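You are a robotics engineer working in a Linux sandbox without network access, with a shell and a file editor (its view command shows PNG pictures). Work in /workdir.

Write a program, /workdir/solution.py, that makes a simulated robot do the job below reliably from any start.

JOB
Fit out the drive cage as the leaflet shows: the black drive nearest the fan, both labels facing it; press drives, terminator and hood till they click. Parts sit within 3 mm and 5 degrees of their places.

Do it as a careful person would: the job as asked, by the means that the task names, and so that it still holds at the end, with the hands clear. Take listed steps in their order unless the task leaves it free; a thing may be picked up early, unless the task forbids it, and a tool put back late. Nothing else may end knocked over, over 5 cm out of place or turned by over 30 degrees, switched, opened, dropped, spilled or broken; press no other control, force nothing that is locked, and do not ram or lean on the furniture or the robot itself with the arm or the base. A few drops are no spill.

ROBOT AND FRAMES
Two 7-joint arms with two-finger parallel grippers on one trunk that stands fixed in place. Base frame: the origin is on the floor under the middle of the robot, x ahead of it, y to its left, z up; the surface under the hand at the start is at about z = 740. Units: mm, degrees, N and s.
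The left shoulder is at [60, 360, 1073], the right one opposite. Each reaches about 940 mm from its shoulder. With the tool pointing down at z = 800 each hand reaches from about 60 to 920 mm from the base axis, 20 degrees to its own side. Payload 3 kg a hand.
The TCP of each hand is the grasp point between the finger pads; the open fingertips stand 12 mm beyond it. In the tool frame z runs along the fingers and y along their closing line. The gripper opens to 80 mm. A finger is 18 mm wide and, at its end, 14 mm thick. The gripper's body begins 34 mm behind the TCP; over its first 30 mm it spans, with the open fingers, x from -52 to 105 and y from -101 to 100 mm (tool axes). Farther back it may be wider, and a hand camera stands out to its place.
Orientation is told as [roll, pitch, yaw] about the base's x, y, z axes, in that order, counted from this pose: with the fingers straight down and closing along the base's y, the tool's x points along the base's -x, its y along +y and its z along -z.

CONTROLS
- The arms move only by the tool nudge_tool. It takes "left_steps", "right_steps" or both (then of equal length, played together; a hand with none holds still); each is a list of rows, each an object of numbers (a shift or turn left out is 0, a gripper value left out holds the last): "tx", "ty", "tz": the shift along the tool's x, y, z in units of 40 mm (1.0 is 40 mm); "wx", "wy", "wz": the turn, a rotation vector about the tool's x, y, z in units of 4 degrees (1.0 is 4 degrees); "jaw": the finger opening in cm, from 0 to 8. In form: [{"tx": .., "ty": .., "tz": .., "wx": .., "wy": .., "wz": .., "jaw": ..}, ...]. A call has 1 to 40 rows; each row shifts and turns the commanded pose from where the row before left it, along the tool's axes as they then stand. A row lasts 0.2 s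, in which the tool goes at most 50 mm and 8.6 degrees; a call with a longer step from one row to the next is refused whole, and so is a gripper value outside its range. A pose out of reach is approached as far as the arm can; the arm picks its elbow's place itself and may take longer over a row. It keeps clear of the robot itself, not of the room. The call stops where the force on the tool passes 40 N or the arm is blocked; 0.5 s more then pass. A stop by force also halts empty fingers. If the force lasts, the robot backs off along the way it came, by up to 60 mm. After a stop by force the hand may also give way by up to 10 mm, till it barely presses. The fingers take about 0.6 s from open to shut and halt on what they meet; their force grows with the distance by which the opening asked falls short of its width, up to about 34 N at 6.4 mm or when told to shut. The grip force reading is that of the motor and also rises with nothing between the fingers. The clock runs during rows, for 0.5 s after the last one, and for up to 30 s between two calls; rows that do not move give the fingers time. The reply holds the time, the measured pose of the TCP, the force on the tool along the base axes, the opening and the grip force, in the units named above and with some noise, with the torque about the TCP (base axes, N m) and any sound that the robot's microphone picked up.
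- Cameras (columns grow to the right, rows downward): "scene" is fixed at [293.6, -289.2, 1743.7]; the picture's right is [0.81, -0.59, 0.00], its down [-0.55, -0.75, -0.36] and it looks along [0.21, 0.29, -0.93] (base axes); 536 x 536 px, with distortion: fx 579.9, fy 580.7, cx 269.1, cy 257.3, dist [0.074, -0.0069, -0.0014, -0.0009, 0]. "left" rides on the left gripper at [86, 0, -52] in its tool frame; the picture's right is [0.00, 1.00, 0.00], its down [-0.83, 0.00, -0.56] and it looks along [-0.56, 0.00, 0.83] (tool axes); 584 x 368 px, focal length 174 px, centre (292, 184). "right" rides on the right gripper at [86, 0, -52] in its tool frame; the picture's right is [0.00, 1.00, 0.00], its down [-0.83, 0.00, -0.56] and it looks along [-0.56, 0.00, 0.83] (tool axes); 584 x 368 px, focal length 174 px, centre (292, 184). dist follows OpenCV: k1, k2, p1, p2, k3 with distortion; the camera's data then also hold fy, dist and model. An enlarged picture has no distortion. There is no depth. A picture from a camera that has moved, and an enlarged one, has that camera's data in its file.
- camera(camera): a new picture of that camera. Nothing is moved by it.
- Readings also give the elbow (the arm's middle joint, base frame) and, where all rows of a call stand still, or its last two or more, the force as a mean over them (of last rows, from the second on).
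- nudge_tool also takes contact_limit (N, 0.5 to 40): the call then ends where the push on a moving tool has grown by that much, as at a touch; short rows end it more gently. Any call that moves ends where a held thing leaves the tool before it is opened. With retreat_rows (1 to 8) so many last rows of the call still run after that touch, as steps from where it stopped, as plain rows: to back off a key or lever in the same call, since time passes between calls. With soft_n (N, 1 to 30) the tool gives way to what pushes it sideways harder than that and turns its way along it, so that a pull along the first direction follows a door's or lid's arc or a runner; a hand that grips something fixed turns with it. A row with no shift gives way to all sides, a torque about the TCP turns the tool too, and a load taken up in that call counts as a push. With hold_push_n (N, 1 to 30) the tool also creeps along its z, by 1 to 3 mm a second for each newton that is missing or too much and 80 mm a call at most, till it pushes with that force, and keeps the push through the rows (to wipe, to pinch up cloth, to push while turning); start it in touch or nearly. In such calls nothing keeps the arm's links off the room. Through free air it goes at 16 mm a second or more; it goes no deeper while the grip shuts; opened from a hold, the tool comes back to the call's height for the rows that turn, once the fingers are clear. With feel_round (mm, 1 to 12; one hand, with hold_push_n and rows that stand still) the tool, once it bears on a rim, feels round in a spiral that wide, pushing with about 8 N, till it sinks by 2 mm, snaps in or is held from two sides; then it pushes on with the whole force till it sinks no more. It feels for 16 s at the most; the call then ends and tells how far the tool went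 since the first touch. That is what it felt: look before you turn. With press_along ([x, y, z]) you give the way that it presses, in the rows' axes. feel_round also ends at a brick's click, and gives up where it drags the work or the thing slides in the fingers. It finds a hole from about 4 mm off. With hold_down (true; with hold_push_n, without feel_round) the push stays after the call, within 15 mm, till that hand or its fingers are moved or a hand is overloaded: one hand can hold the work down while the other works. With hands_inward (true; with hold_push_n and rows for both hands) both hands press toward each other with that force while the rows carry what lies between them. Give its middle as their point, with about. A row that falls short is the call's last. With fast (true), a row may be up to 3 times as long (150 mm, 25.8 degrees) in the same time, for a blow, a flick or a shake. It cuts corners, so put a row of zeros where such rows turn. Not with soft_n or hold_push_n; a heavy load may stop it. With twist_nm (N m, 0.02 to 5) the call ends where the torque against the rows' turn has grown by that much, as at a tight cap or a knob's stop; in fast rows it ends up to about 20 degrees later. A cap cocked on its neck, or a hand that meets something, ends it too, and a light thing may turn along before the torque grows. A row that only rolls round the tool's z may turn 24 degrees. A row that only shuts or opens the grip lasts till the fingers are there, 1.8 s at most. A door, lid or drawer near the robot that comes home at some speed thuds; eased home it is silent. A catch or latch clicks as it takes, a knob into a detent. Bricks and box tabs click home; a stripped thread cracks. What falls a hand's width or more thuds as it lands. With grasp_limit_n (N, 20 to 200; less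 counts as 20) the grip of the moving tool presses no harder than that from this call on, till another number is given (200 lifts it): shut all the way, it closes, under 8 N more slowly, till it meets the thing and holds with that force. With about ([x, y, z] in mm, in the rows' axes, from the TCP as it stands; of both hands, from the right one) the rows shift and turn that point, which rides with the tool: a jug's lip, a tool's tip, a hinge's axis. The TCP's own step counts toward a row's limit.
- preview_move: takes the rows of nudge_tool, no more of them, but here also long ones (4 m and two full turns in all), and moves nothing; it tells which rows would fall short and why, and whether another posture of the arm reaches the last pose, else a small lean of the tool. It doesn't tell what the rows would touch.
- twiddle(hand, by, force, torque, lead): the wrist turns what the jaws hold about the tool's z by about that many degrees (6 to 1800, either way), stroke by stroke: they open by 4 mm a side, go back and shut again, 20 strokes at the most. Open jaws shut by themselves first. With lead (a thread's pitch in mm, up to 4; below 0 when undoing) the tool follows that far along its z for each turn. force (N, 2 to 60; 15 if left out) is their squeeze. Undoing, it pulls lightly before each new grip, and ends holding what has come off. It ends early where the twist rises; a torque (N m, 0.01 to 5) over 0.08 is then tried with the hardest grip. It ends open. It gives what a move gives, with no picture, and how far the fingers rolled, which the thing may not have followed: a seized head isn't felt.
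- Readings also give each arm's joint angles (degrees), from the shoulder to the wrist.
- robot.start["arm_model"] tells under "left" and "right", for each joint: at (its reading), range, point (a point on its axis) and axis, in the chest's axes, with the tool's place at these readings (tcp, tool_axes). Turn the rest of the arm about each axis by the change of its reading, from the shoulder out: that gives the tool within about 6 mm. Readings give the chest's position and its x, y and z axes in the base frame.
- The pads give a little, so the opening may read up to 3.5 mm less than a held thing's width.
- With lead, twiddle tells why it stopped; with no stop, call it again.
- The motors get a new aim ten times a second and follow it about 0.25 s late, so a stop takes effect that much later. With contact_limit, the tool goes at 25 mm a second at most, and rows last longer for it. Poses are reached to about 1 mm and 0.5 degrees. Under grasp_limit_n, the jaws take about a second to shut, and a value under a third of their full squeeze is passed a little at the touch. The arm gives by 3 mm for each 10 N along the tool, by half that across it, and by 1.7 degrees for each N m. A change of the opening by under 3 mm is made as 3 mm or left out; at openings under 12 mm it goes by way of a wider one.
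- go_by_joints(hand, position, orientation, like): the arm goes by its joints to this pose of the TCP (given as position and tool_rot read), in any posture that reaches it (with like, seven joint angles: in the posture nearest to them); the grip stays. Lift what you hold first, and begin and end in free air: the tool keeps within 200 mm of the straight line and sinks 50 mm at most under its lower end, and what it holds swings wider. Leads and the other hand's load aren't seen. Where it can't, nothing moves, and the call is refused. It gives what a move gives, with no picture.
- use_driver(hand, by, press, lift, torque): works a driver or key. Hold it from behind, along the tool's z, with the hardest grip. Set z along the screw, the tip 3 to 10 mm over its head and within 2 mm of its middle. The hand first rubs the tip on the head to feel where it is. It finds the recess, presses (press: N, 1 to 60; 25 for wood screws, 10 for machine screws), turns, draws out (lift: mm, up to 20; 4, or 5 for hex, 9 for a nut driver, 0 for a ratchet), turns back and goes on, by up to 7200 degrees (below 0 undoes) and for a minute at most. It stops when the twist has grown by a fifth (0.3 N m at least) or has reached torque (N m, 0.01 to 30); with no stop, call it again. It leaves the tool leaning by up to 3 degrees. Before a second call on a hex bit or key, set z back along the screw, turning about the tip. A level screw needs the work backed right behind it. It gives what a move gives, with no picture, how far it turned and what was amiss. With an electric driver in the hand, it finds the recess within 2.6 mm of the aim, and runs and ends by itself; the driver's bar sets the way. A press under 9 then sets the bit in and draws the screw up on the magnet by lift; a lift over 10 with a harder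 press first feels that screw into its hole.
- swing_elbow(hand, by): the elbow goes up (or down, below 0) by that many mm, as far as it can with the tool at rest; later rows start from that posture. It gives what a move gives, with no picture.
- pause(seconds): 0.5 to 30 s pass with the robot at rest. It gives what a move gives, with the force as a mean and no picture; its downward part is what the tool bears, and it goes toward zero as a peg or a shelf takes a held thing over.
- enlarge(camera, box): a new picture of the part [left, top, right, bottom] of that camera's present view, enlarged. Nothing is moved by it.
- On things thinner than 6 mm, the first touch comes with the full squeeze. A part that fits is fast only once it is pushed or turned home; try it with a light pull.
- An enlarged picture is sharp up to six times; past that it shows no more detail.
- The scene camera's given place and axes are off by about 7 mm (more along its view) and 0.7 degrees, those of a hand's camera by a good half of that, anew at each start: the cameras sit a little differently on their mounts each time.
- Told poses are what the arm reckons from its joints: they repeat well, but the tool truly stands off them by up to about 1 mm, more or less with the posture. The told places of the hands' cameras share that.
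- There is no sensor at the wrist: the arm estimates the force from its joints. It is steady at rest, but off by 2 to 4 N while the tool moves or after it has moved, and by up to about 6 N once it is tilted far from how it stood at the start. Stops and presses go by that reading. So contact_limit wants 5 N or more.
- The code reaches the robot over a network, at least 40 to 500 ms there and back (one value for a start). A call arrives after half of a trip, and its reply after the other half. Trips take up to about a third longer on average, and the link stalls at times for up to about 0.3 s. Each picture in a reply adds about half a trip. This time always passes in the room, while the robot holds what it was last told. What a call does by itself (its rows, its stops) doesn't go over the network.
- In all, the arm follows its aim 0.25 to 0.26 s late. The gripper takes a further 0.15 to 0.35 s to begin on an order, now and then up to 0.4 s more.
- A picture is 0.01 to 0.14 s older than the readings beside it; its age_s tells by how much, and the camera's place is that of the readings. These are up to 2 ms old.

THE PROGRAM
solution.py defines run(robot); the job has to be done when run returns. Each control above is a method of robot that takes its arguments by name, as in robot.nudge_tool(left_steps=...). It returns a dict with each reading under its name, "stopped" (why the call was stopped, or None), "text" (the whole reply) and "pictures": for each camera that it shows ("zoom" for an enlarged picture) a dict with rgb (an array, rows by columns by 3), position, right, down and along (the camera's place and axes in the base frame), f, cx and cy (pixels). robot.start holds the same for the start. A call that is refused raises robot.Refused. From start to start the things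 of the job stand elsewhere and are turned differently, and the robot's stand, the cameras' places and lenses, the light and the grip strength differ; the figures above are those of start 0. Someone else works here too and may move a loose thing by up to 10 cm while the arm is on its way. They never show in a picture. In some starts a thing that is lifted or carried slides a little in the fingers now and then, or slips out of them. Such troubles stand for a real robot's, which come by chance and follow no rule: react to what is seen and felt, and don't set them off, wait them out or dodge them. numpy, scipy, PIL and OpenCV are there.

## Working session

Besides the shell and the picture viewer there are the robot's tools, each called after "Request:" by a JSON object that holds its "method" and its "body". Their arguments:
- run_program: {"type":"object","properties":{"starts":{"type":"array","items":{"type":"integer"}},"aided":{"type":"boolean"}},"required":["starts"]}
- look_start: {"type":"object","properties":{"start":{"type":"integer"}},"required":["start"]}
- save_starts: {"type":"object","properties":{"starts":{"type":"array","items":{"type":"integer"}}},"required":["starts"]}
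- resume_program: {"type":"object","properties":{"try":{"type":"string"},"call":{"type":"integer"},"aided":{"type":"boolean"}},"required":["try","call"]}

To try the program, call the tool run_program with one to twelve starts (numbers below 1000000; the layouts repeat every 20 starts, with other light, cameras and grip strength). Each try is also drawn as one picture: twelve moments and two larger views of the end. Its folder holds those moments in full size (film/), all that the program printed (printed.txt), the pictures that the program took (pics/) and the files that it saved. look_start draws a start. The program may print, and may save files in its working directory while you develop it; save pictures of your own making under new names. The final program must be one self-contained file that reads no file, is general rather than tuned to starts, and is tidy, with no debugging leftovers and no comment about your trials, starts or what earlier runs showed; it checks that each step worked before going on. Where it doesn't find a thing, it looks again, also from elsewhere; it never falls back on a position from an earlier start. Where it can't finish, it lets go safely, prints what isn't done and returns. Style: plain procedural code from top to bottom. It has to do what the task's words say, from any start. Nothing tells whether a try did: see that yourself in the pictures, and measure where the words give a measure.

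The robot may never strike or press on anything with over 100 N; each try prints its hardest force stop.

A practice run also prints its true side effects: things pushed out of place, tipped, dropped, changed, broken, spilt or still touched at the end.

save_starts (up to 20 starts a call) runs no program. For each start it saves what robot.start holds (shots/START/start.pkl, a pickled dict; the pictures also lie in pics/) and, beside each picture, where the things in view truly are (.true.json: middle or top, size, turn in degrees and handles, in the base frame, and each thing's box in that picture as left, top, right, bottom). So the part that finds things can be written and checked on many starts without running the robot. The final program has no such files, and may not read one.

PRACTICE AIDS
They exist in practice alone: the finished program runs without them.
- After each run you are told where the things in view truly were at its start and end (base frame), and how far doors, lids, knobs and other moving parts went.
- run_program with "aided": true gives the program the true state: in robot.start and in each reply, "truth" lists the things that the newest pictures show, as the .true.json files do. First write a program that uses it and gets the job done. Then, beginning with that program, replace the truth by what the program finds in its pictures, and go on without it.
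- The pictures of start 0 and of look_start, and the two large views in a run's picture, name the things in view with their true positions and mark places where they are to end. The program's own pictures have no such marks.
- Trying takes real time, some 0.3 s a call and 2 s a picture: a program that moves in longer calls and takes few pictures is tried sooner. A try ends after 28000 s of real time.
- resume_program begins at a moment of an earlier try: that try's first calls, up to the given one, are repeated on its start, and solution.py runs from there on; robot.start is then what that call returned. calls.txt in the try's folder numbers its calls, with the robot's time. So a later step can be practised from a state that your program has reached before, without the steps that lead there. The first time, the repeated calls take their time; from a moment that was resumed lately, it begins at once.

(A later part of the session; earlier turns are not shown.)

View /workdir/v/a.png

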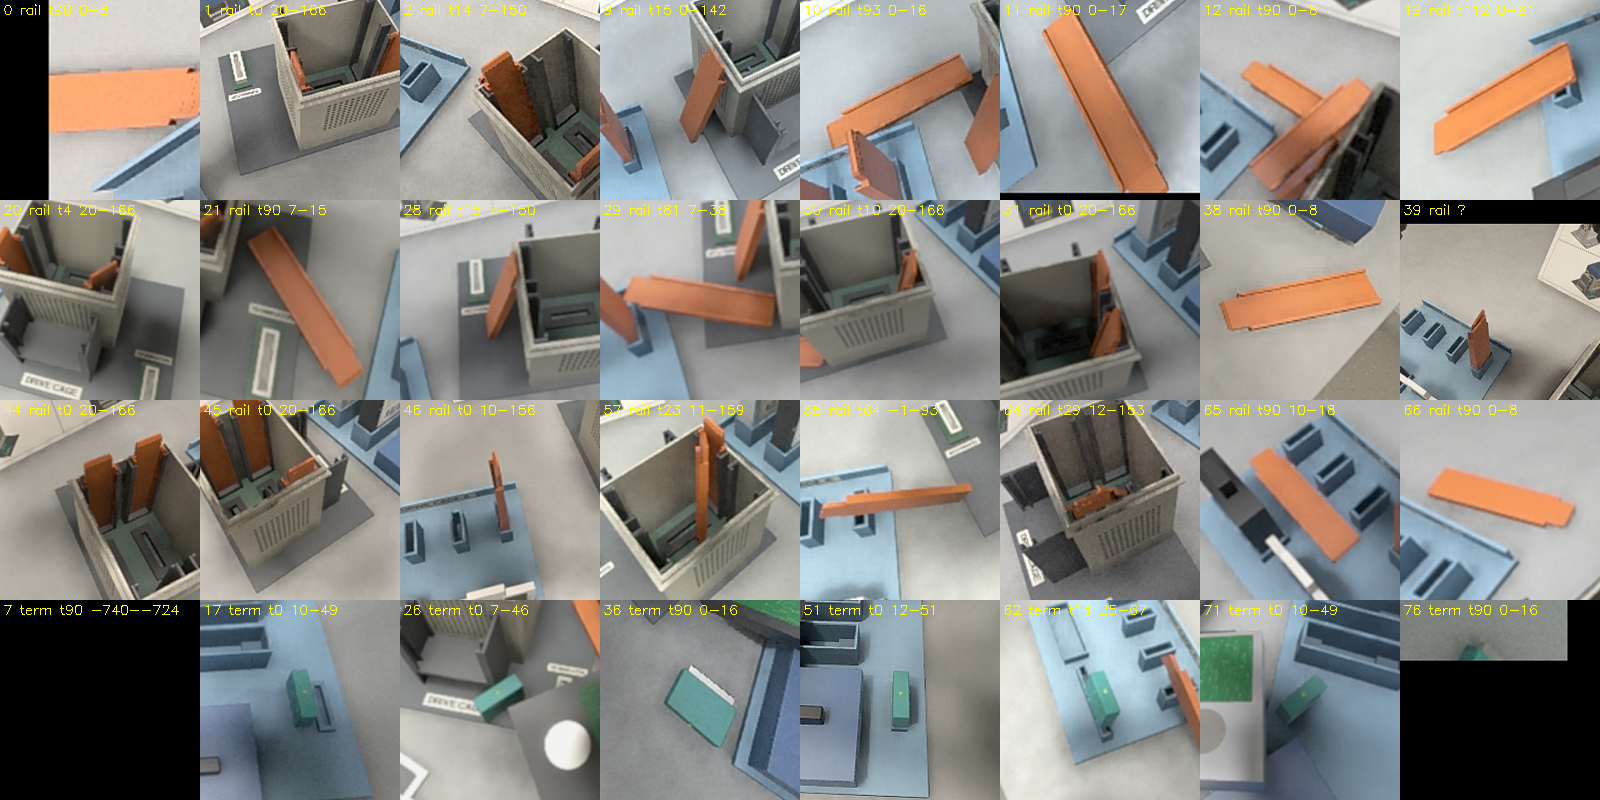

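View /workdir/v/b.png

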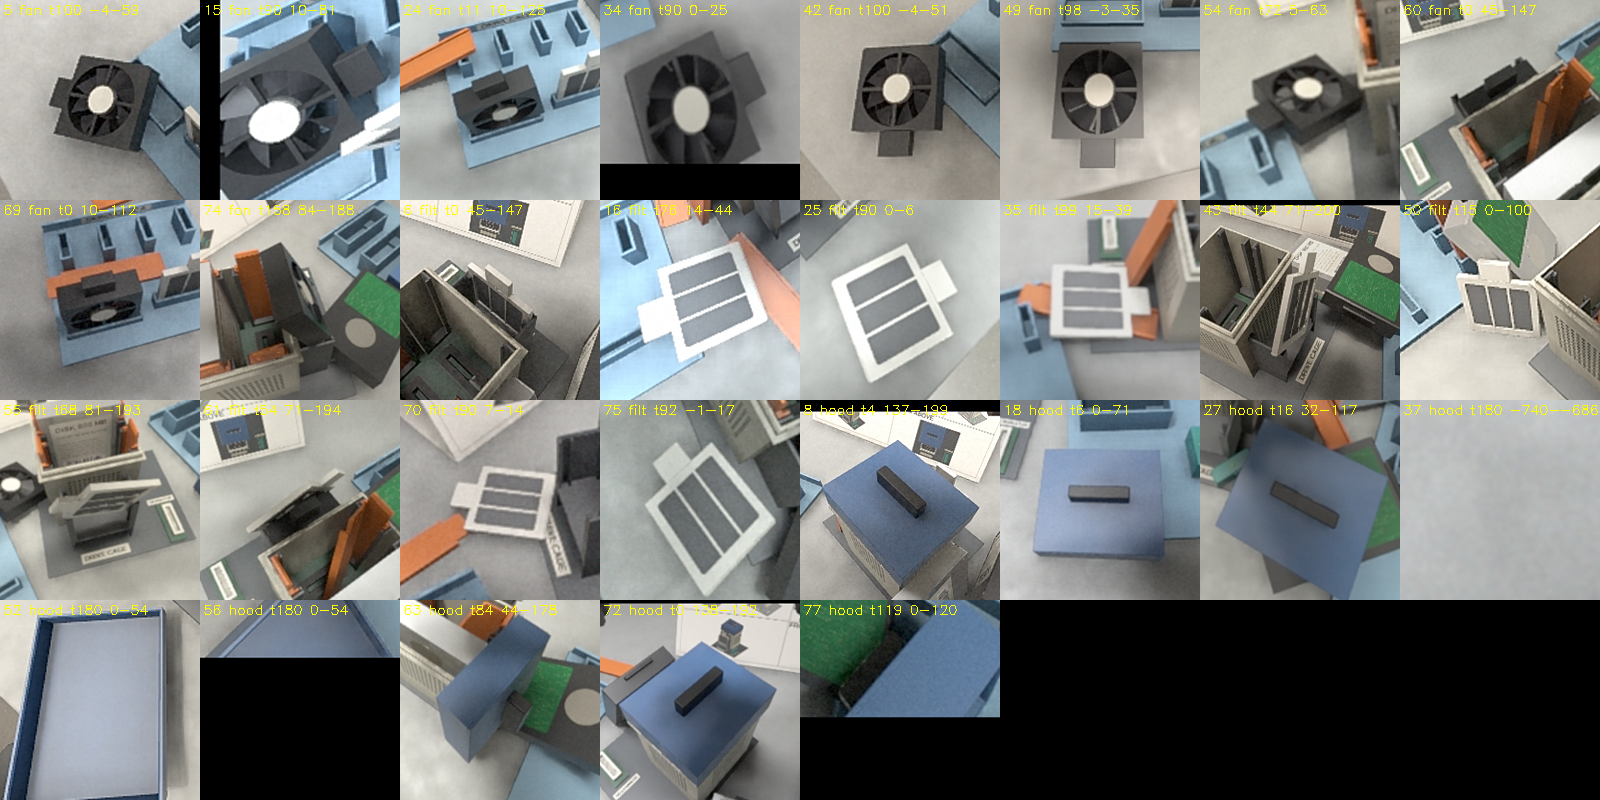

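View /workdir/v/c.png

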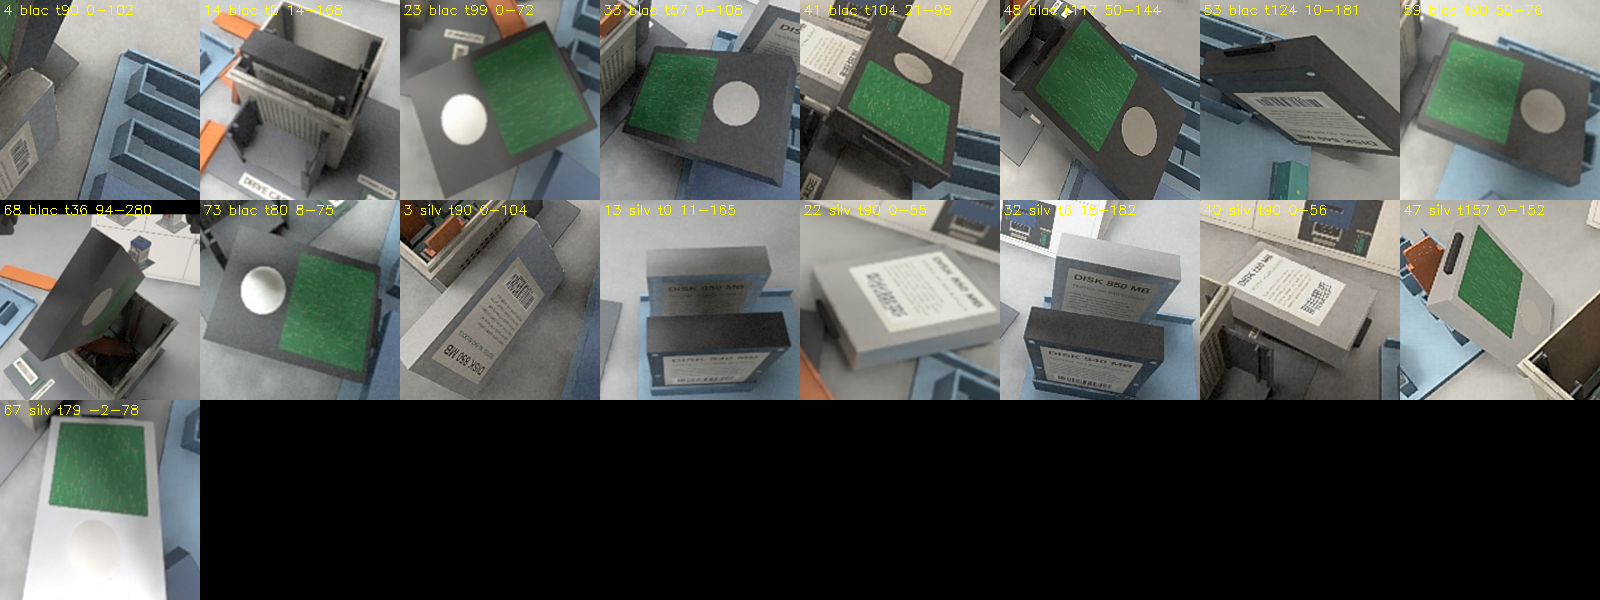

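```bash
cd /workdir && ls && rm -f DROPS COLLECT RESUME && wc -l p*.py hooks.py debug.py build.py && cat build.py hooks.py
```

```text
COLLECT
DROPS
__pycache__
build.py
crop.py
debug.py
dev.py
e1.py
e2.py
e3.py
ed.py
fit1.py
fit2.py
fit3.py
fit4.py
geo.py
hooks.py
lg.py
lost.pkl
lost.py
main.py
models.py
mont.py
mv.py
ov.py
p1_shapes.py
p2_vision.py
p3_motion.py
p4_plan.py
p5_job.py
pics
r1.py
r2.py
refit.py
rp.py
runs
shots
solution.py
start0
t.py
t2.py
t3.py
t4.py
t5.py
t6.py
tp.py
tp2.py
tp3.py
tp4.py
truth.py
tv.py
tv2.py
tv3.py
v
x1.pkl
x2.pkl
x3.pkl
x4.pkl
  246 p1_shapes.py
  192 p2_vision.py
  232 p3_motion.py
  239 p4_plan.py
  252 p5_job.py
   54 hooks.py
   64 debug.py
    5 build.py
 1284 total
import sys
src=''.join(open(f'/workdir/{f}').read() for f in('p1_shapes.py','p2_vision.py','p3_motion.py','p4_plan.py','p5_job.py'))
open('/workdir/main.py','w').write(src)
open('/workdir/solution.py','w').write(src+(open('/workdir/debug.py').read() if sys.argv[1]=='dev' else ''))
compile(open('/workdir/solution.py').read(),'solution.py','exec')
def _snap(tag):
    pickle.dump(copy.deepcopy(dict(ARMS=ARMS, WORLD=WORLD, BASE=BASE, CLICKED=CLICKED, clicks=NOW["clicks"])), open(f"state_{DBG['calls']}.pkl", "wb")); return tag
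def _sag(h): return "sag", round(posture(h, tool(h))[0][2] - NOW[h + "_elbow"][2]), np.array(NOW[h + "_joint angles"]).round().astype(int).tolist()
_trace("best_match", None, lambda r, shape, g, *a, **k: (_name(shape), len(g), None if r[0] is None else _st(r[0]), round(float(r[1]), 2)), 1)
_trace("calibrate", lambda h: h, lambda r, h: (untwist(ARMS[h]["mount"]), _st(WORLD["cage"]), NOW.get("residual")))
_trace("take_stock", lambda h, n, a: n)
_trace("discover", lambda h, n, *a: n)
_trace("seek", lambda h, n, *a: n, lambda r, h, n, *a: _st(WORLD[n]))
_trace("straighten", None, lambda r, h: _sag(h)) if 0 else None
_trace("put_back", lambda h: h)
_trace("install", lambda n, *a: _snap("=========== " + n))
_trace("pick", None, lambda h, n, *a: (h, "w", NOW[h + "_width"], "F", NOW[h + "_force"], _st(inv(ARMS[h]["grip"]) @ DOWN), *_sag(h)))
_trace("align", None, lambda r, h, b, s: (untwist(inv(WORLD[b] @ s) @ tool(h) @ ARMS[h]["grip"]), *_sag(h)))
_trace("insert", None, lambda r, h, b, s: untwist(inv(WORLD[b] @ s) @ tool(h) @ ARMS[h]["grip"]))
_trace("press", None, lambda r, h, *a: (untwist(inv(WORLD["cage"] @ SEATS[ARMS[h]["held"]]) @ tool(h) @ ARMS[h]["grip"]), NOW[h + "_force"]))
_trace("bear", None, lambda r, h, f: (np.round(NOW[h + "_force"] - f, 1), round(f[2]), untwist(inv(WORLD["cage"] @ SEATS[ARMS[h]["held"]]) @ tool(h) @ ARMS[h]["grip"])))
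_trace("seated", None, lambda r, *a: r)
_trace("sink", None, lambda r, *a: round(r, 1))
# ---- practice drops: /workdir/DROPS holds a python expression -> set of names, given rng
if os.path.exists("/workdir/DROPS"):
    _follow, _insert, _wake = follow, insert, wake
    def wake(robot):
        _wake(robot)
        DBG["rng"] = rng = np.random.default_rng(int(abs(hash(tuple(np.round(robot.start["pictures"]["left"]["position"], 2)))) % 2**31))
        DBG["drops"] = set(eval(open("/workdir/DROPS").read(), dict(globals(), rng=rng))); L("DROPS", DBG["drops"])
    def insert(hand, base, seat):
        if ARMS[hand]["held"] in DBG.get("drops", ()):
            DBG["drops"].remove(ARMS[hand]["held"]); DBG["frac"] = DBG["rng"].uniform(.2, 1.15)
        return _insert(hand, base, seat)
    def follow(hand, poses, jaw=None, **o):
        if DBG.get("frac") and ARMS[hand]["held"]:
            k = min(int(DBG.pop("frac") * len(poses)), len(poses)); L("DROP at row", k, "of", len(poses))
            poses = (list(poses) + [poses[-1]] * 4)[:k + 4]; arm = ARMS[hand]
            for first in range(0, len(poses), 40):
                batch = poses[first:first + 40]
                rows = [dict(zip(("tx", "ty", "tz", "wx", "wy", "wz"), (untwist(inv(a) @ b) / (40, 40, 40, 4, 4, 4)).tolist())) for a, b in zip([arm["aim"]] + batch, batch)]
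                if first <= k - 1 < first + 40: rows[k - 1 - first]["jaw"] = min(arm["width"] / 10 + .8, 8)
                call("nudge_tool", **{hand + "_steps": rows}); arm["aim"] = batch[-1]
            return _follow(hand, [arm["aim"]], 0)
        return _follow(hand, poses, jaw, **o)
if os.path.exists("/workdir/COLLECT"):
    def persist(step, *a):
        try: return step(*a)
        except Trouble as e:
            for hand, arm in ARMS.items():
                if arm["held"]: put_back(hand)
                if arm["lost"]:
                    (name, pose), arm["lost"] = arm["lost"], None
                    _snap(""); first = DBG["n"] + 1; spot = np.r_[pose[:2, 3], TABLE]; world = dict(WORLD)
                    for yaw, pitch, span in ((0, 0, 400), (-50, -10, 380), (50, -10, 380), (0, 20, 380)):
                        travel(hand, viewpoint(hand, spot, span, yaw, pitch), 80)
                        look(hand, spot + np.array(list(itertools.product((-150, 150), (-150, 150), (0, 100)))))
                    DBG["fits"].append(dict(who="lost", name=name, guess=pose, pose=pose, share=0, pics=list(range(first, DBG["n"] + 1)), scene=[], world=world, goal=arm["goal"], base=dict(BASE), wall=NOW["wall"], hand=hand))
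                    WORLD.pop(name); L("LOST", name, _st(pose))
```

```bash
cd /workdir && cat p1_shapes.py p2_vision.py
```

```text
"""Fit out the drive cage: rails, silver drive, black drive, fan, filter, terminator, hood.

Every thing is a small set of bevelled blocks. Its pose is found by laying the edges of these blocks on the
edges in the hand cameras' pictures. Poses are 4 x 4 matrices in the base frame; units are mm, degrees and N.
"""
import functools
import itertools

import cv2
import numpy as np
from scipy.optimize import least_squares, linear_sum_assignment
from scipy.spatial.transform import Rotation

# ---------------------------------------------------------------------------------------------- poses


def frame(at=(0, 0, 0), angles=(0, 0, 0)):
    pose = np.eye(4)
    pose[:3, :3] = Rotation.from_euler("xyz", angles, degrees=True).as_matrix()
    pose[:3, 3] = at
    return pose


def twist(step):
    """The pose for a shift and a rotation vector."""
    pose = frame(step[:3])
    pose[:3, :3] = Rotation.from_rotvec(step[3:], degrees=True).as_matrix()
    return pose


def untwist(pose):
    return np.r_[pose[:3, 3], Rotation.from_matrix(pose[:3, :3]).as_rotvec(degrees=True)]


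def raised(pose, by):
    return frame((0, 0, by)) @ pose


def carry(pose, points):
    return np.asarray(points, float) @ pose[:3, :3].T + pose[:3, 3]


def unit(vectors):
    return vectors / np.maximum(np.linalg.norm(vectors, axis=-1, keepdims=True), 1e-9)


def wrap(angle):
    return (angle + 180) % 360 - 180


def heading(pose):
    return np.degrees(np.arctan2(pose[1, 0], pose[0, 0]))


inv = np.linalg.inv
DOWN = frame(angles=(0, 180, 0))

# --------------------------------------------------------------------------------------------- shapes

TABLE = 740.0
GREY, SLATE, CREAM, WHITE = (175, 175, 175), (85, 85, 90), (190, 186, 165), (210, 207, 195)
GREEN, STEEL, ORANGE, BLACK = (60, 85, 68), (105, 135, 155), (150, 78, 42), (50, 50, 51)
SILVER, TEAL, NAVY, PAPER = (185, 185, 185), (75, 145, 130), (85, 110, 155), (235, 232, 225)


def block(x, y, z, colour, bevel=(0, 0, 0, 0), rise=0):
    """A box; over its top `rise` mm the sides at x[0], x[1], y[0] and y[1] draw in by `bevel`."""
    inset = [*(bevel[:2] if x[0] < x[1] else bevel[1::-1]), *(bevel[2:] if y[0] < y[1] else bevel[:1:-1])]
    body = [[*sorted(x), *sorted(y), z[0], z[1] - rise, 0, 0, 0, 0, *colour]]
    return body + ([[*sorted(x), *sorted(y), z[1] - rise, z[1], *inset, *colour]] if rise else [])


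def slab(size, z, colour, at=(0, 0)):
    return block(at[0] + np.array([-.5, .5]) * size[0], at[1] + np.array([-.5, .5]) * size[1], z, colour)


def walls(outer, inner, z, colour, at=(0, 0), bevel=0, rise=0):
    (x, y), (a, b), (c, d) = at, np.divide(outer, 2), np.divide(inner, 2)
    blocks = []
    for s in (-1, 1):
        blocks += block((x + s * c, x + s * a), (y - b, y + b), z, colour, (0, bevel, bevel, bevel), rise)
        blocks += block((x - a, x + a), (y + s * d, y + s * b), z, colour, (bevel, bevel, 0, bevel), rise)
    return blocks


def cage_blocks():
    """The origin is on the table under the middle of the drive well; the fan is towards -y."""
    blocks = slab((220, 178), (0, 6), SLATE, (25, -32)) + slab((111.2, 94), (6, 12), GREEN)
    blocks += walls((117.3, 100), (111.2, 93.8), (6, 144.9), CREAM, bevel=1.3, rise=2)
    blocks += walls((124.2, 107), (116, 99), (133.8, 136.8), CREAM)
    for bay in (-25, 25):
        blocks += walls((64.7, 25.7), (47, 8), (12, 19.2), SLATE, (0, bay + 5.2))
        for s, t in itertools.product((-1, 1), (-1, 1)):
            blocks += block((s * 44.5, s * 55.6), (bay + t * 16.9, bay + t * 19.7), (12, 143.9), SLATE,
                            (0, 0, 1.2, 0), 2)
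            blocks += block((s * 44.5, s * 47), (bay + t * 14.4, bay + t * 16.9), (12, 143.9), SLATE,
                            (0, 1.2, 0, 0), 2)
    for s in (-1, 1):
        blocks += block((s * 40.4, s * 43.6), (-50, -93.3), (6, 109.7), SLATE, (1.25, 0, 0, 0), 2)
        for y, bevel in (((-50, -54.6), (0, 1.25)), ((-80.3, -83.5), (1, 1)), ((-90.1, -93.3), (1.25, 0))):
            blocks += block((s * 35.6, s * 40.4), y, (44.7, 109.7), SLATE, (0, 0, *bevel), 2)
    blocks += block((-40.4, 40.4), (-93.3, -50), (39, 44.7), SLATE)
    blocks += slab((26, 61.8), (6, 11.5), GREEN, (108.2, -87))
    blocks += walls((14.7, 48.9), (8, 42.2), (11.5, 21.5), WHITE, (108.2, -87))
    return blocks + slab((70.3, 13.2), (6, 6.3), WHITE, (0, -108)) + slab((44.2, 8.2), (6, 6.3), WHITE, (108.2, -46.9))


def rail_holder_blocks():
    blocks = slab((210.3, 180), (0, 8.6), STEEL) + block((-103.2, 103.2), (85.4, 89.1), (8.6, 26.9), STEEL)
    for x in (-78.3, -26.1, 26.1, 78.3):
        blocks += walls((14.9, 39.9), (10.1, 35.2), (8.6, 43.2), STEEL, (x, 38.1))
    blocks += walls((87.4, 32.1), (83, 27.7), (8.6, 23.1), STEEL, (-52.2, -50.2))
    return blocks + walls((87.4, 12.6), (83, 8.2), (8.6, 31.1), STEEL, (52.2, -50.2))


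def drive_holder_blocks():
    blocks = slab((200, 250.5), (0, 8.2), STEEL) + block((-98.2, 98.2), (120.7, 124.4), (8.2, 26.2), STEEL)
    for y in (24.1, 84.3):
        blocks += walls((109.1, 33.5), (104.2, 28.4), (8.2, 48.7), STEEL, (-30.1, y))
    return blocks + walls((16.7, 51.3), (7.8, 42.6), (8.2, 17.7), STEEL, (72.2, -40.1))


def rail_blocks():
    """The groove opens towards +x."""
    blocks = block((-4, 0), (-13.4, 13.4), (0, 146), ORANGE, (0, 2.2, 1.4, 1.4), 3.6)
    for s in (-1, 1):
        blocks += block((-4, 4), (s * 13.4, s * 16.5), (0, 127.8), ORANGE, (0, 0, 2, 0), 2.3)
    return blocks


def drive_blocks(colour):
    """The label faces -y; the plug hangs below the origin."""
    return (slab((101.6, 26), (0, 147), colour) + block((-39.1, 39.1), (-13.1, -13), (33.8, 134), PAPER)
            + slab((46, 7), (-7, 0), BLACK, (0, 5.2)))


def filter_blocks():
    blocks = slab((80, 6), (0, 7), WHITE) + slab((80, 6), (73, 80), WHITE) + slab((29.6, 5.7), (80, 102), WHITE)
    for x, width in ((-36.5, 7), (-11, 2), (11, 2), (36.5, 7)):
        blocks += slab((width, 6), (7, 73), WHITE, (x, 0))
    return blocks + slab((66, 4), (7, 73), SLATE)


def solid(blocks):
    """The faces of the blocks as planes, and points along the edges that stand out, with their directions."""
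    rows = np.array(blocks, float)
    corners = np.array([[(b[i] + k * (1 - 2 * i) * b[6 + i], b[2 + j] + k * (1 - 2 * j) * b[8 + j], b[4 + k])
                         for k, j, i in itertools.product((0, 1), repeat=3)] for b in rows])
    normals = np.zeros((len(rows), 6, 3))
    for side in range(6):
        normals[:, side, side // 2] = 2 * (side % 2) - 1
    normals[:, :4, 2] = rows[:, 6:10] / (rows[:, 5] - rows[:, 4])[:, None]
    normals = unit(normals)
    shape = dict(normals=normals, offsets=np.einsum("bfc,bkc->bfk", normals, corners).max(2), colours=rows[:, 10:],
                 low=corners.min((0, 1)), high=corners.max((0, 1)))
    points, along = [], []
    for box, (a, bit) in itertools.product(corners, itertools.product(range(8), (1, 2, 4))):
        edge = box[a | bit] - box[a]
        length = np.linalg.norm(edge)
        if length > 1.2:
            count = max(1, int(length / (1.5 + length / 60)))
            points += [box[a] + edge * (i + .5) / count for i in range(count)]
            along += [edge / length] * count
    points, along = np.array(points), np.array(along)
    u = unit(np.cross(along, (.37, .51, .77)))
    buried = sum(distance(shape, points + .03 * (np.cos(a) * u + np.sin(a) * np.cross(along, u))) < 0
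                 for a in np.arange(24) * np.pi / 12)
    return dict(shape, points=points[buried < 12], along=along[buried < 12])


def distance(shape, points):
    """About how far the points lie outside the shape."""
    above = shape["normals"].transpose(1, 0, 2) @ points.T - shape["offsets"].T[:, :, None]
    return above.max(0).min(0)


@functools.cache
def gripper(opening):
    """The hand with its camera and fingers, in the tool frame; all but the fingers with some room to spare."""
    blocks = (slab((54, 208), (-105, -33), GREY) + block((-57, -25), (-23, 23), (-83, -42), GREY)
              + block((25, 80), (-9, 9), (-108, -67), GREY) + block((69, 113), (-19, 19), (-91, -46), GREY)
              + slab((100, 100), (-250, -105), GREY) + slab((64, 204), (-148, -105), GREY))
    return solid(blocks + finger_blocks(opening, 0))


def finger_blocks(opening, margin):
    blocks = []
    for s in (-1, 1):
        pad = s * (opening / 2 - margin / 3)
        blocks += block((-9 - margin, 9 + margin), (pad, s * (opening / 2 + 14.5 + margin)), (-10, 12 + margin), BLACK)
        blocks += block((-10.5 - margin, 10.5 + margin), (pad + s * 6, s * (opening / 2 + 29 + margin)), (-36, -8), GREY,
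                        (0, 0, 0, 13), 16)
    return blocks


SHAPES = {
    "cage": solid(cage_blocks()),
    "rail holder": solid(rail_holder_blocks()),
    "drive holder": solid(drive_holder_blocks()),
    "rail": solid(rail_blocks()),
    "silver drive": solid(drive_blocks(SILVER)),
    "black drive": solid(drive_blocks(BLACK)),
    "fan": solid(slab((80.4, 25.2), (0, 79.3), BLACK) + slab((29.8, 10.9), (79.3, 101.5), BLACK)),
    "filter": solid(filter_blocks()),
    "terminator": solid(slab((15, 47.1), (0, 30.6), TEAL) + slab((5.7, 39.7), (-6.2, 0), SILVER)),
    "hood": solid(walls((124, 106.8), (118, 100.8), (0, 32), NAVY) + slab((124, 106.8), (32, 34.3), NAVY)
                  + slab((58.2, 11.8), (34.3, 53.6), BLACK)),
}


STOCK = {
    "rail holder": {**{f"rail {i + 1}": frame((x, 38.1, 9.6), (0, 0, 180 * (x > 0)))
                       for i, x in enumerate((-78.3, -26.1, 26.1, 78.3))},
                    "fan": frame((-52.2, -50.2, 9.6)), "filter": frame((52.2, -50.2, 9.6))},
    "drive holder": {"silver drive": frame((-30.1, 84.3, 17.6)), "black drive": frame((-30.1, 24.1, 17.6)),
                     "terminator": frame((72.2, -40.1, 19.4)), "hood": frame((-30, -65, 9.4))},
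}


def joined(pieces):
    """One shape made of several, each with its pose."""
    normals = [shape["normals"] @ pose[:3, :3].T for shape, pose in pieces]
    points = np.concatenate([carry(pose, shape["points"]) for shape, pose in pieces])
    return dict(normals=np.concatenate(normals), points=points, low=points.min(0), high=points.max(0),
                offsets=np.concatenate([shape["offsets"] + n @ pose[:3, 3] for n, (shape, pose) in zip(normals, pieces)]),
                along=np.concatenate([shape["along"] @ pose[:3, :3].T for shape, pose in pieces]),
                colours=np.concatenate([shape["colours"] for shape, _ in pieces]))


def kind(name):
    return name.rstrip(" 1234")


def shape_of(name):
    return SHAPES[kind(name)]


def standing(pose, height=TABLE):
    """The pose, set upright at this height."""
    return frame((*pose[:2, 3], height), (0, 0, heading(pose)))


def outline(name, pose):
    """The corners of the box round a thing."""
    return carry(pose, list(itertools.product(*zip(shape_of(name)["low"], shape_of(name)["high"]))))



# --------------------------------------------------------------------------------------------- vision


def tint(colours):
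    return np.log((colours[..., ::2] + 14) / (colours[..., 1:2] + 14))


def prepare(shot, pose, screen):
    """A picture with its gradients. `screen` lists the shapes, with poses, that ride in front of the camera."""
    image = cv2.GaussianBlur(shot["rgb"].astype(np.float32), (0, 0), .8)
    slopes = [cv2.Sobel(image, -1, *axis, scale=1 / 8) for axis in ((1, 0), (0, 1))]
    grain = np.percentile(np.sqrt((slopes[0] ** 2 + slopes[1] ** 2).mean(2)), 35)
    faint = .008 * cv2.GaussianBlur(image.mean(2), (0, 0), 2) + 1.7 * np.float32(grain) + .1
    return dict(rgb=shot["rgb"], slopes=slopes, faint=faint, tint=tint(image), pose=pose, screen=screen, f=shot["f"],
                centre=np.array([shot["cx"], shot["cy"]]) - .5, size=np.array(shot["rgb"].shape[1::-1]))


def project(picture, points):
    local = carry(inv(picture["pose"]), points)
    return picture["centre"] + picture["f"] * local[..., :2] / np.maximum(local[..., 2:], 1)


def sample(image, pixels):
    return cv2.remap(image, pixels.astype(np.float32), None, cv2.INTER_LINEAR, borderMode=cv2.BORDER_CONSTANT)


def cast(scene, origin, rays):
    """How far each ray goes into the scene, and the colour and normal of the face that it meets."""
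    depth, face = np.full(len(rays), np.inf), np.full((len(rays), 6), np.nan)
    for shape, pose in scene:
        middle = carry(pose, (shape["low"] + shape["high"]) / 2) - origin
        radius = np.linalg.norm(shape["high"] - shape["low"]) / 2
        near = np.flatnonzero(np.linalg.norm(np.cross(rays, middle), axis=1) < radius)
        normals = shape["normals"] @ pose[:3, :3].T
        gap = (shape["offsets"] + normals @ (pose[:3, 3] - origin)).astype(np.float32)
        slope = (normals @ rays[near].T + 1e-9).astype(np.float32)
        length = gap[:, :, None] / slope
        entries = np.where(slope < 0, length, 0)
        enter, leave = entries.max(1), np.where(slope < 0, np.inf, length).min(1)
        enter[(enter > leave) | (enter <= 0)] = np.inf
        hit = np.flatnonzero(enter.min(0) < depth[near])
        first = enter[:, hit].argmin(0)
        depth[near[hit]] = enter[first, hit]
        face[near[hit]] = np.c_[shape["colours"][first], normals[first, entries[first, :, hit].argmax(1)]]
    return depth, face


def edges_in(picture, shape, pose, scene):
    """The edge points that should show: place, pixel, normal in the picture, the colours on both sides, weight."""
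    eye, scene = picture["pose"][:3, 3], scene + picture["screen"] + [(shape, pose)]
    points, along = carry(pose, shape["points"]), shape["along"] @ pose[:3, :3].T
    pixels = project(picture, points)
    tangent = project(picture, points + along) - pixels
    span = np.linalg.norm(points - eye, axis=1)
    square = np.minimum(np.linalg.norm(tangent, axis=1) * span / picture["f"], 1)
    keep = np.flatnonzero((np.abs(pixels - picture["size"] / 2) < picture["size"] / 2 - 4).all(1) & (square > .1))
    keep = keep[np.linspace(0, len(keep) - 1, min(len(keep), 2200)).astype(int)]
    keep = keep[cast(scene, eye, unit(points[keep] - eye))[0] > span[keep] - .3]
    normal = unit(tangent[keep]) @ [[0, 1], [-1, 0]]
    beside = (pixels[keep] + np.multiply.outer((-2, -.3, .3, 2), normal)).reshape(-1, 2)
    rays = unit(np.c_[(beside - picture["centre"]) / picture["f"], np.ones(len(beside))]) @ picture["pose"][:3, :3].T
    faces = cast(scene, eye, rays)[1].reshape(4, len(keep), 6)
    change = (np.abs(np.diff(np.log(faces[..., :3] + 14), axis=0)).mean(2)
              + .2 * np.linalg.norm(np.diff(faces[..., 3:], axis=0), axis=2))
    own, crowd = np.nan_to_num(change[1], nan=.5) + .03, np.nan_to_num(change[::2]).sum(0)
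    weight = square[keep] * np.clip(own / .5, .3, 1) * own / (own + 2 * crowd)
    return points[keep], pixels[keep], normal, faces[::3, :, :3], weight


def matches(picture, pixels, normal, colours, reach):
    """The clearest fitting edges of the picture across each point: their offsets in pixels and their strengths."""
    offsets = np.arange(-reach, reach + 1.)
    tangent = normal @ [[0, 1], [-1, 0]]
    spots = pixels[:, None] + offsets[:, None] * normal[:, None]
    gx, gy = (sum(sample(s, spots + k * tangent[:, None]) for k in (-1.5, 0, 1.5)) / 3 for s in picture["slopes"])
    across, along = (gx * v[:, :1, None] + gy * v[:, 1:, None] for v in (normal, tangent))
    size = np.sqrt((across ** 2).mean(2))
    clear = np.maximum(size - 1.5 * np.sqrt((along ** 2).mean(2)), 0) ** 2
    strength = clear / (clear + sample(picture["faint"], spots) ** 2 + 1e-6)
    step = np.nan_to_num((colours[1] - colours[0]) / (colours.mean((0, 2))[:, None] + 14))
    agree = (unit(across) * unit(step)[:, None]).sum(2)
    strength *= 1 - np.clip(np.linalg.norm(step, axis=1, keepdims=True) - .7, 0, .7) * np.clip(.3 - agree, 0, 1)
    for side, wanted in zip((-2.5, 2.5), tint(colours)):
        miss = np.linalg.norm(sample(picture["tint"], spots + side * normal[:, None]) - wanted[:, None], axis=2)
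        allowed = .3 + .3 * np.linalg.norm(wanted, axis=1, keepdims=True)
        strength *= .3 + .7 / (1 + np.nan_to_num(miss / allowed) ** 6)
    before, peak, after = size[:, :-2], size[:, 1:-1], size[:, 2:]
    strength = strength[:, 1:-1] * (peak > before) * (peak >= after)
    place = offsets[1:-1] + np.clip((after - before) / np.maximum(4 * peak - 2 * after - 2 * before, 1e-9), -.5, .5)
    best = np.argsort(-strength, axis=1)[:, :6]
    return np.take_along_axis(place, best, 1), np.take_along_axis(strength, best, 1)


def fit(shape, guess, pictures, scene, spread, axes=None):
    """Lay the shape's edges on those of the pictures; gives the pose and the share of edges found.

    `spread` is the doubt about the guess, as three shifts and three turns in the frame `axes`.
    """
    if axes is None:
        axes = guess @ frame((shape["low"] + shape["high"]) / 2)
    spread, total, share = np.array(spread, float), np.zeros(6), 0
    for scale in (1, .2, .05):
        moved = [axes @ twist(total + nudge) @ inv(axes) for nudge in np.r_[np.zeros((1, 6)), np.diag(spread) / 100]]
        parts = []
        for picture in pictures:
            points, pixels, normal, colours, weight = edges_in(picture, shape, moved[0] @ guess, scene)
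            if len(points):
                rate = np.stack([((project(picture, carry(m @ inv(moved[0]), points)) - pixels) * normal).sum(1) * 100
                                 for m in moved[1:]], 1)
                reach = int(np.clip(2.5 * scale * np.linalg.norm(rate, axis=1).max(), 7, 70))
                places, strengths = matches(picture, pixels, normal, colours, reach)
                grain = np.maximum(.3 * picture["f"] / np.linalg.norm(points - picture["pose"][:3, 3], axis=1), 1)
                parts.append((rate / grain[:, None], weight, places / grain[:, None], strengths))
        if sum(part[1].sum() for part in parts) < 6:
            return guess, 0
        change, share = best_change(*map(np.concatenate, zip(*parts)), total / spread, scale)
        total += change * spread
    return axes @ twist(total) @ inv(axes) @ guess, share


def best_change(rate, weight, places, strengths, gone, scale):
    """The change of pose, in units of its doubt, that puts most points on edges: drawn by lot, then refined."""
    def agreement(changes, width, rows=slice(None)):
        miss = places[rows] - (changes @ rate[rows].T)[:, :, None]
        return strengths[rows] * np.exp(-.5 * (miss / width) ** 2), miss

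    def share(changes, width, rows=slice(None)):
        return agreement(changes, width, rows)[0].max(2) @ weight[rows] / weight[rows].sum()

    # Points that alone pin down some direction count for more than those of a long edge.
    leverage = (rate @ inv((rate.T * weight) @ rate / weight.sum() + np.eye(6) / 20) * rate).sum(1)
    weight = weight * np.sqrt(leverage + .5)
    width = max(1.5, .18 * scale * np.linalg.norm(rate, axis=1).mean())
    changes = np.zeros((1, 6))
    if scale > .1:
        drawn = np.random.default_rng(0).normal(size=(int(2000 * scale), 6)) * scale
        merit = share(drawn, width, slice(None, None, 1 + len(rate) // 200))
        changes = np.r_[changes, drawn[np.argsort(-merit)[:int(4 + 16 * scale)]]]
    for width in np.r_[np.geomspace(width, 1, 8), .9, .9]:
        pull, miss = agreement(changes, width)
        trust = pull * (weight * 120 / weight.sum() / width ** 2)[:, None] / (pull.sum(2, keepdims=True) + .2)
        normal = (rate.T * trust.sum(2)[:, None]) @ rate + np.eye(6)
        changes += np.linalg.solve(normal, ((trust * miss).sum(2) @ rate - changes - gone)[:, :, None])[:, :, 0]
    shares = share(changes, 1.2)
    best = np.argmax(shares - .003 * ((changes + gone) ** 2).sum(1))
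    return changes[best], shares[best]


def search(shape, height, picture, around, radius, count):
    """Likely poses of an upright shape with its origin at this height, by its level edges as seen from above."""
    above = np.array([0, 0, 1e4])
    span = np.linalg.norm(shape["points"] - above, axis=1)
    top = np.flatnonzero((cast([(shape, np.eye(4))], above, unit(shape["points"] - above))[0] > span - 3)
                         & (np.abs(shape["along"][:, 2]) < .01))
    top = top[np.linspace(0, len(top) - 1, min(len(top), 200)).astype(int)]
    points, lengthwise = shape["points"][top], np.abs(shape["along"][top, 0]) > .5
    extent = np.linalg.norm(points[:, :2], axis=1).max()
    cell = np.clip(extent / 55, 1.2, 2.5)
    inner, rim = int(radius / cell), int(extent / cell) + 2
    grid = np.stack(np.meshgrid(*[np.arange(-inner - rim, inner + rim + 1) * cell] * 2), 2) + around[:2]
    levels = np.round(points[:, 2] / 3).astype(int)
    layers = {}
    for level in set(levels):
        spots = project(picture, np.dstack([grid, np.full(grid.shape[:2], height + 3. * level)]))
        gx, gy = (sample(s, spots) for s in picture["slopes"])
        dx, dy = (gx * d[..., :1] + gy * d[..., 1:] for d in np.gradient(spots, axis=(1, 0)))
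        turn, power = ((dx + 1j * dy) ** 2).sum(2), (gx ** 2 + gy ** 2).mean(2)
        clear = power / (power + 4 * sample(picture["faint"], spots) ** 2 + 1e-6)
        layers[level] = (clear * turn / (np.abs(turn) + 1e-12)).astype(np.complex64)
    found = []
    for yaw in np.arange(0, 360, 3):
        score, answers = np.zeros((2 * inner + 1,) * 2, np.float32), {}
        for level, layer in layers.items():
            aligned = (layer * np.complex64(np.exp(-2j * np.radians(yaw)))).real
            for flag in (False, True):
                answer = np.maximum(-aligned if flag else aligned, 0)
                answers[level, flag] = cv2.dilate(answer * answer * answer, np.ones((3, 3)))
        shifts = np.round(carry(frame(angles=(0, 0, yaw)), points)[:, :2] / cell).astype(int) + rim
        for (x, y), level, flag in zip(shifts, levels, lengthwise):
            score += answers[level, flag][y:y + len(score), x:x + len(score)]
        score = cv2.GaussianBlur(score, (0, 0), .8)
        for y, x in np.argwhere((score == cv2.dilate(score, np.ones((9, 9)))) & (score > .6 * score.max())):
            found.append((score[y, x], yaw, *grid[y + rim, x + rim]))
    poses = []
    for _, yaw, x, y in sorted(found, reverse=True):
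        if all(np.hypot(*(pose[:2, 3] - (x, y))) > 10 or abs(wrap(heading(pose) - yaw)) > 15 for pose in poses):
            poses.append(frame((x, y, height), (0, 0, yaw)))
        if len(poses) == count:
            break
    return poses
```

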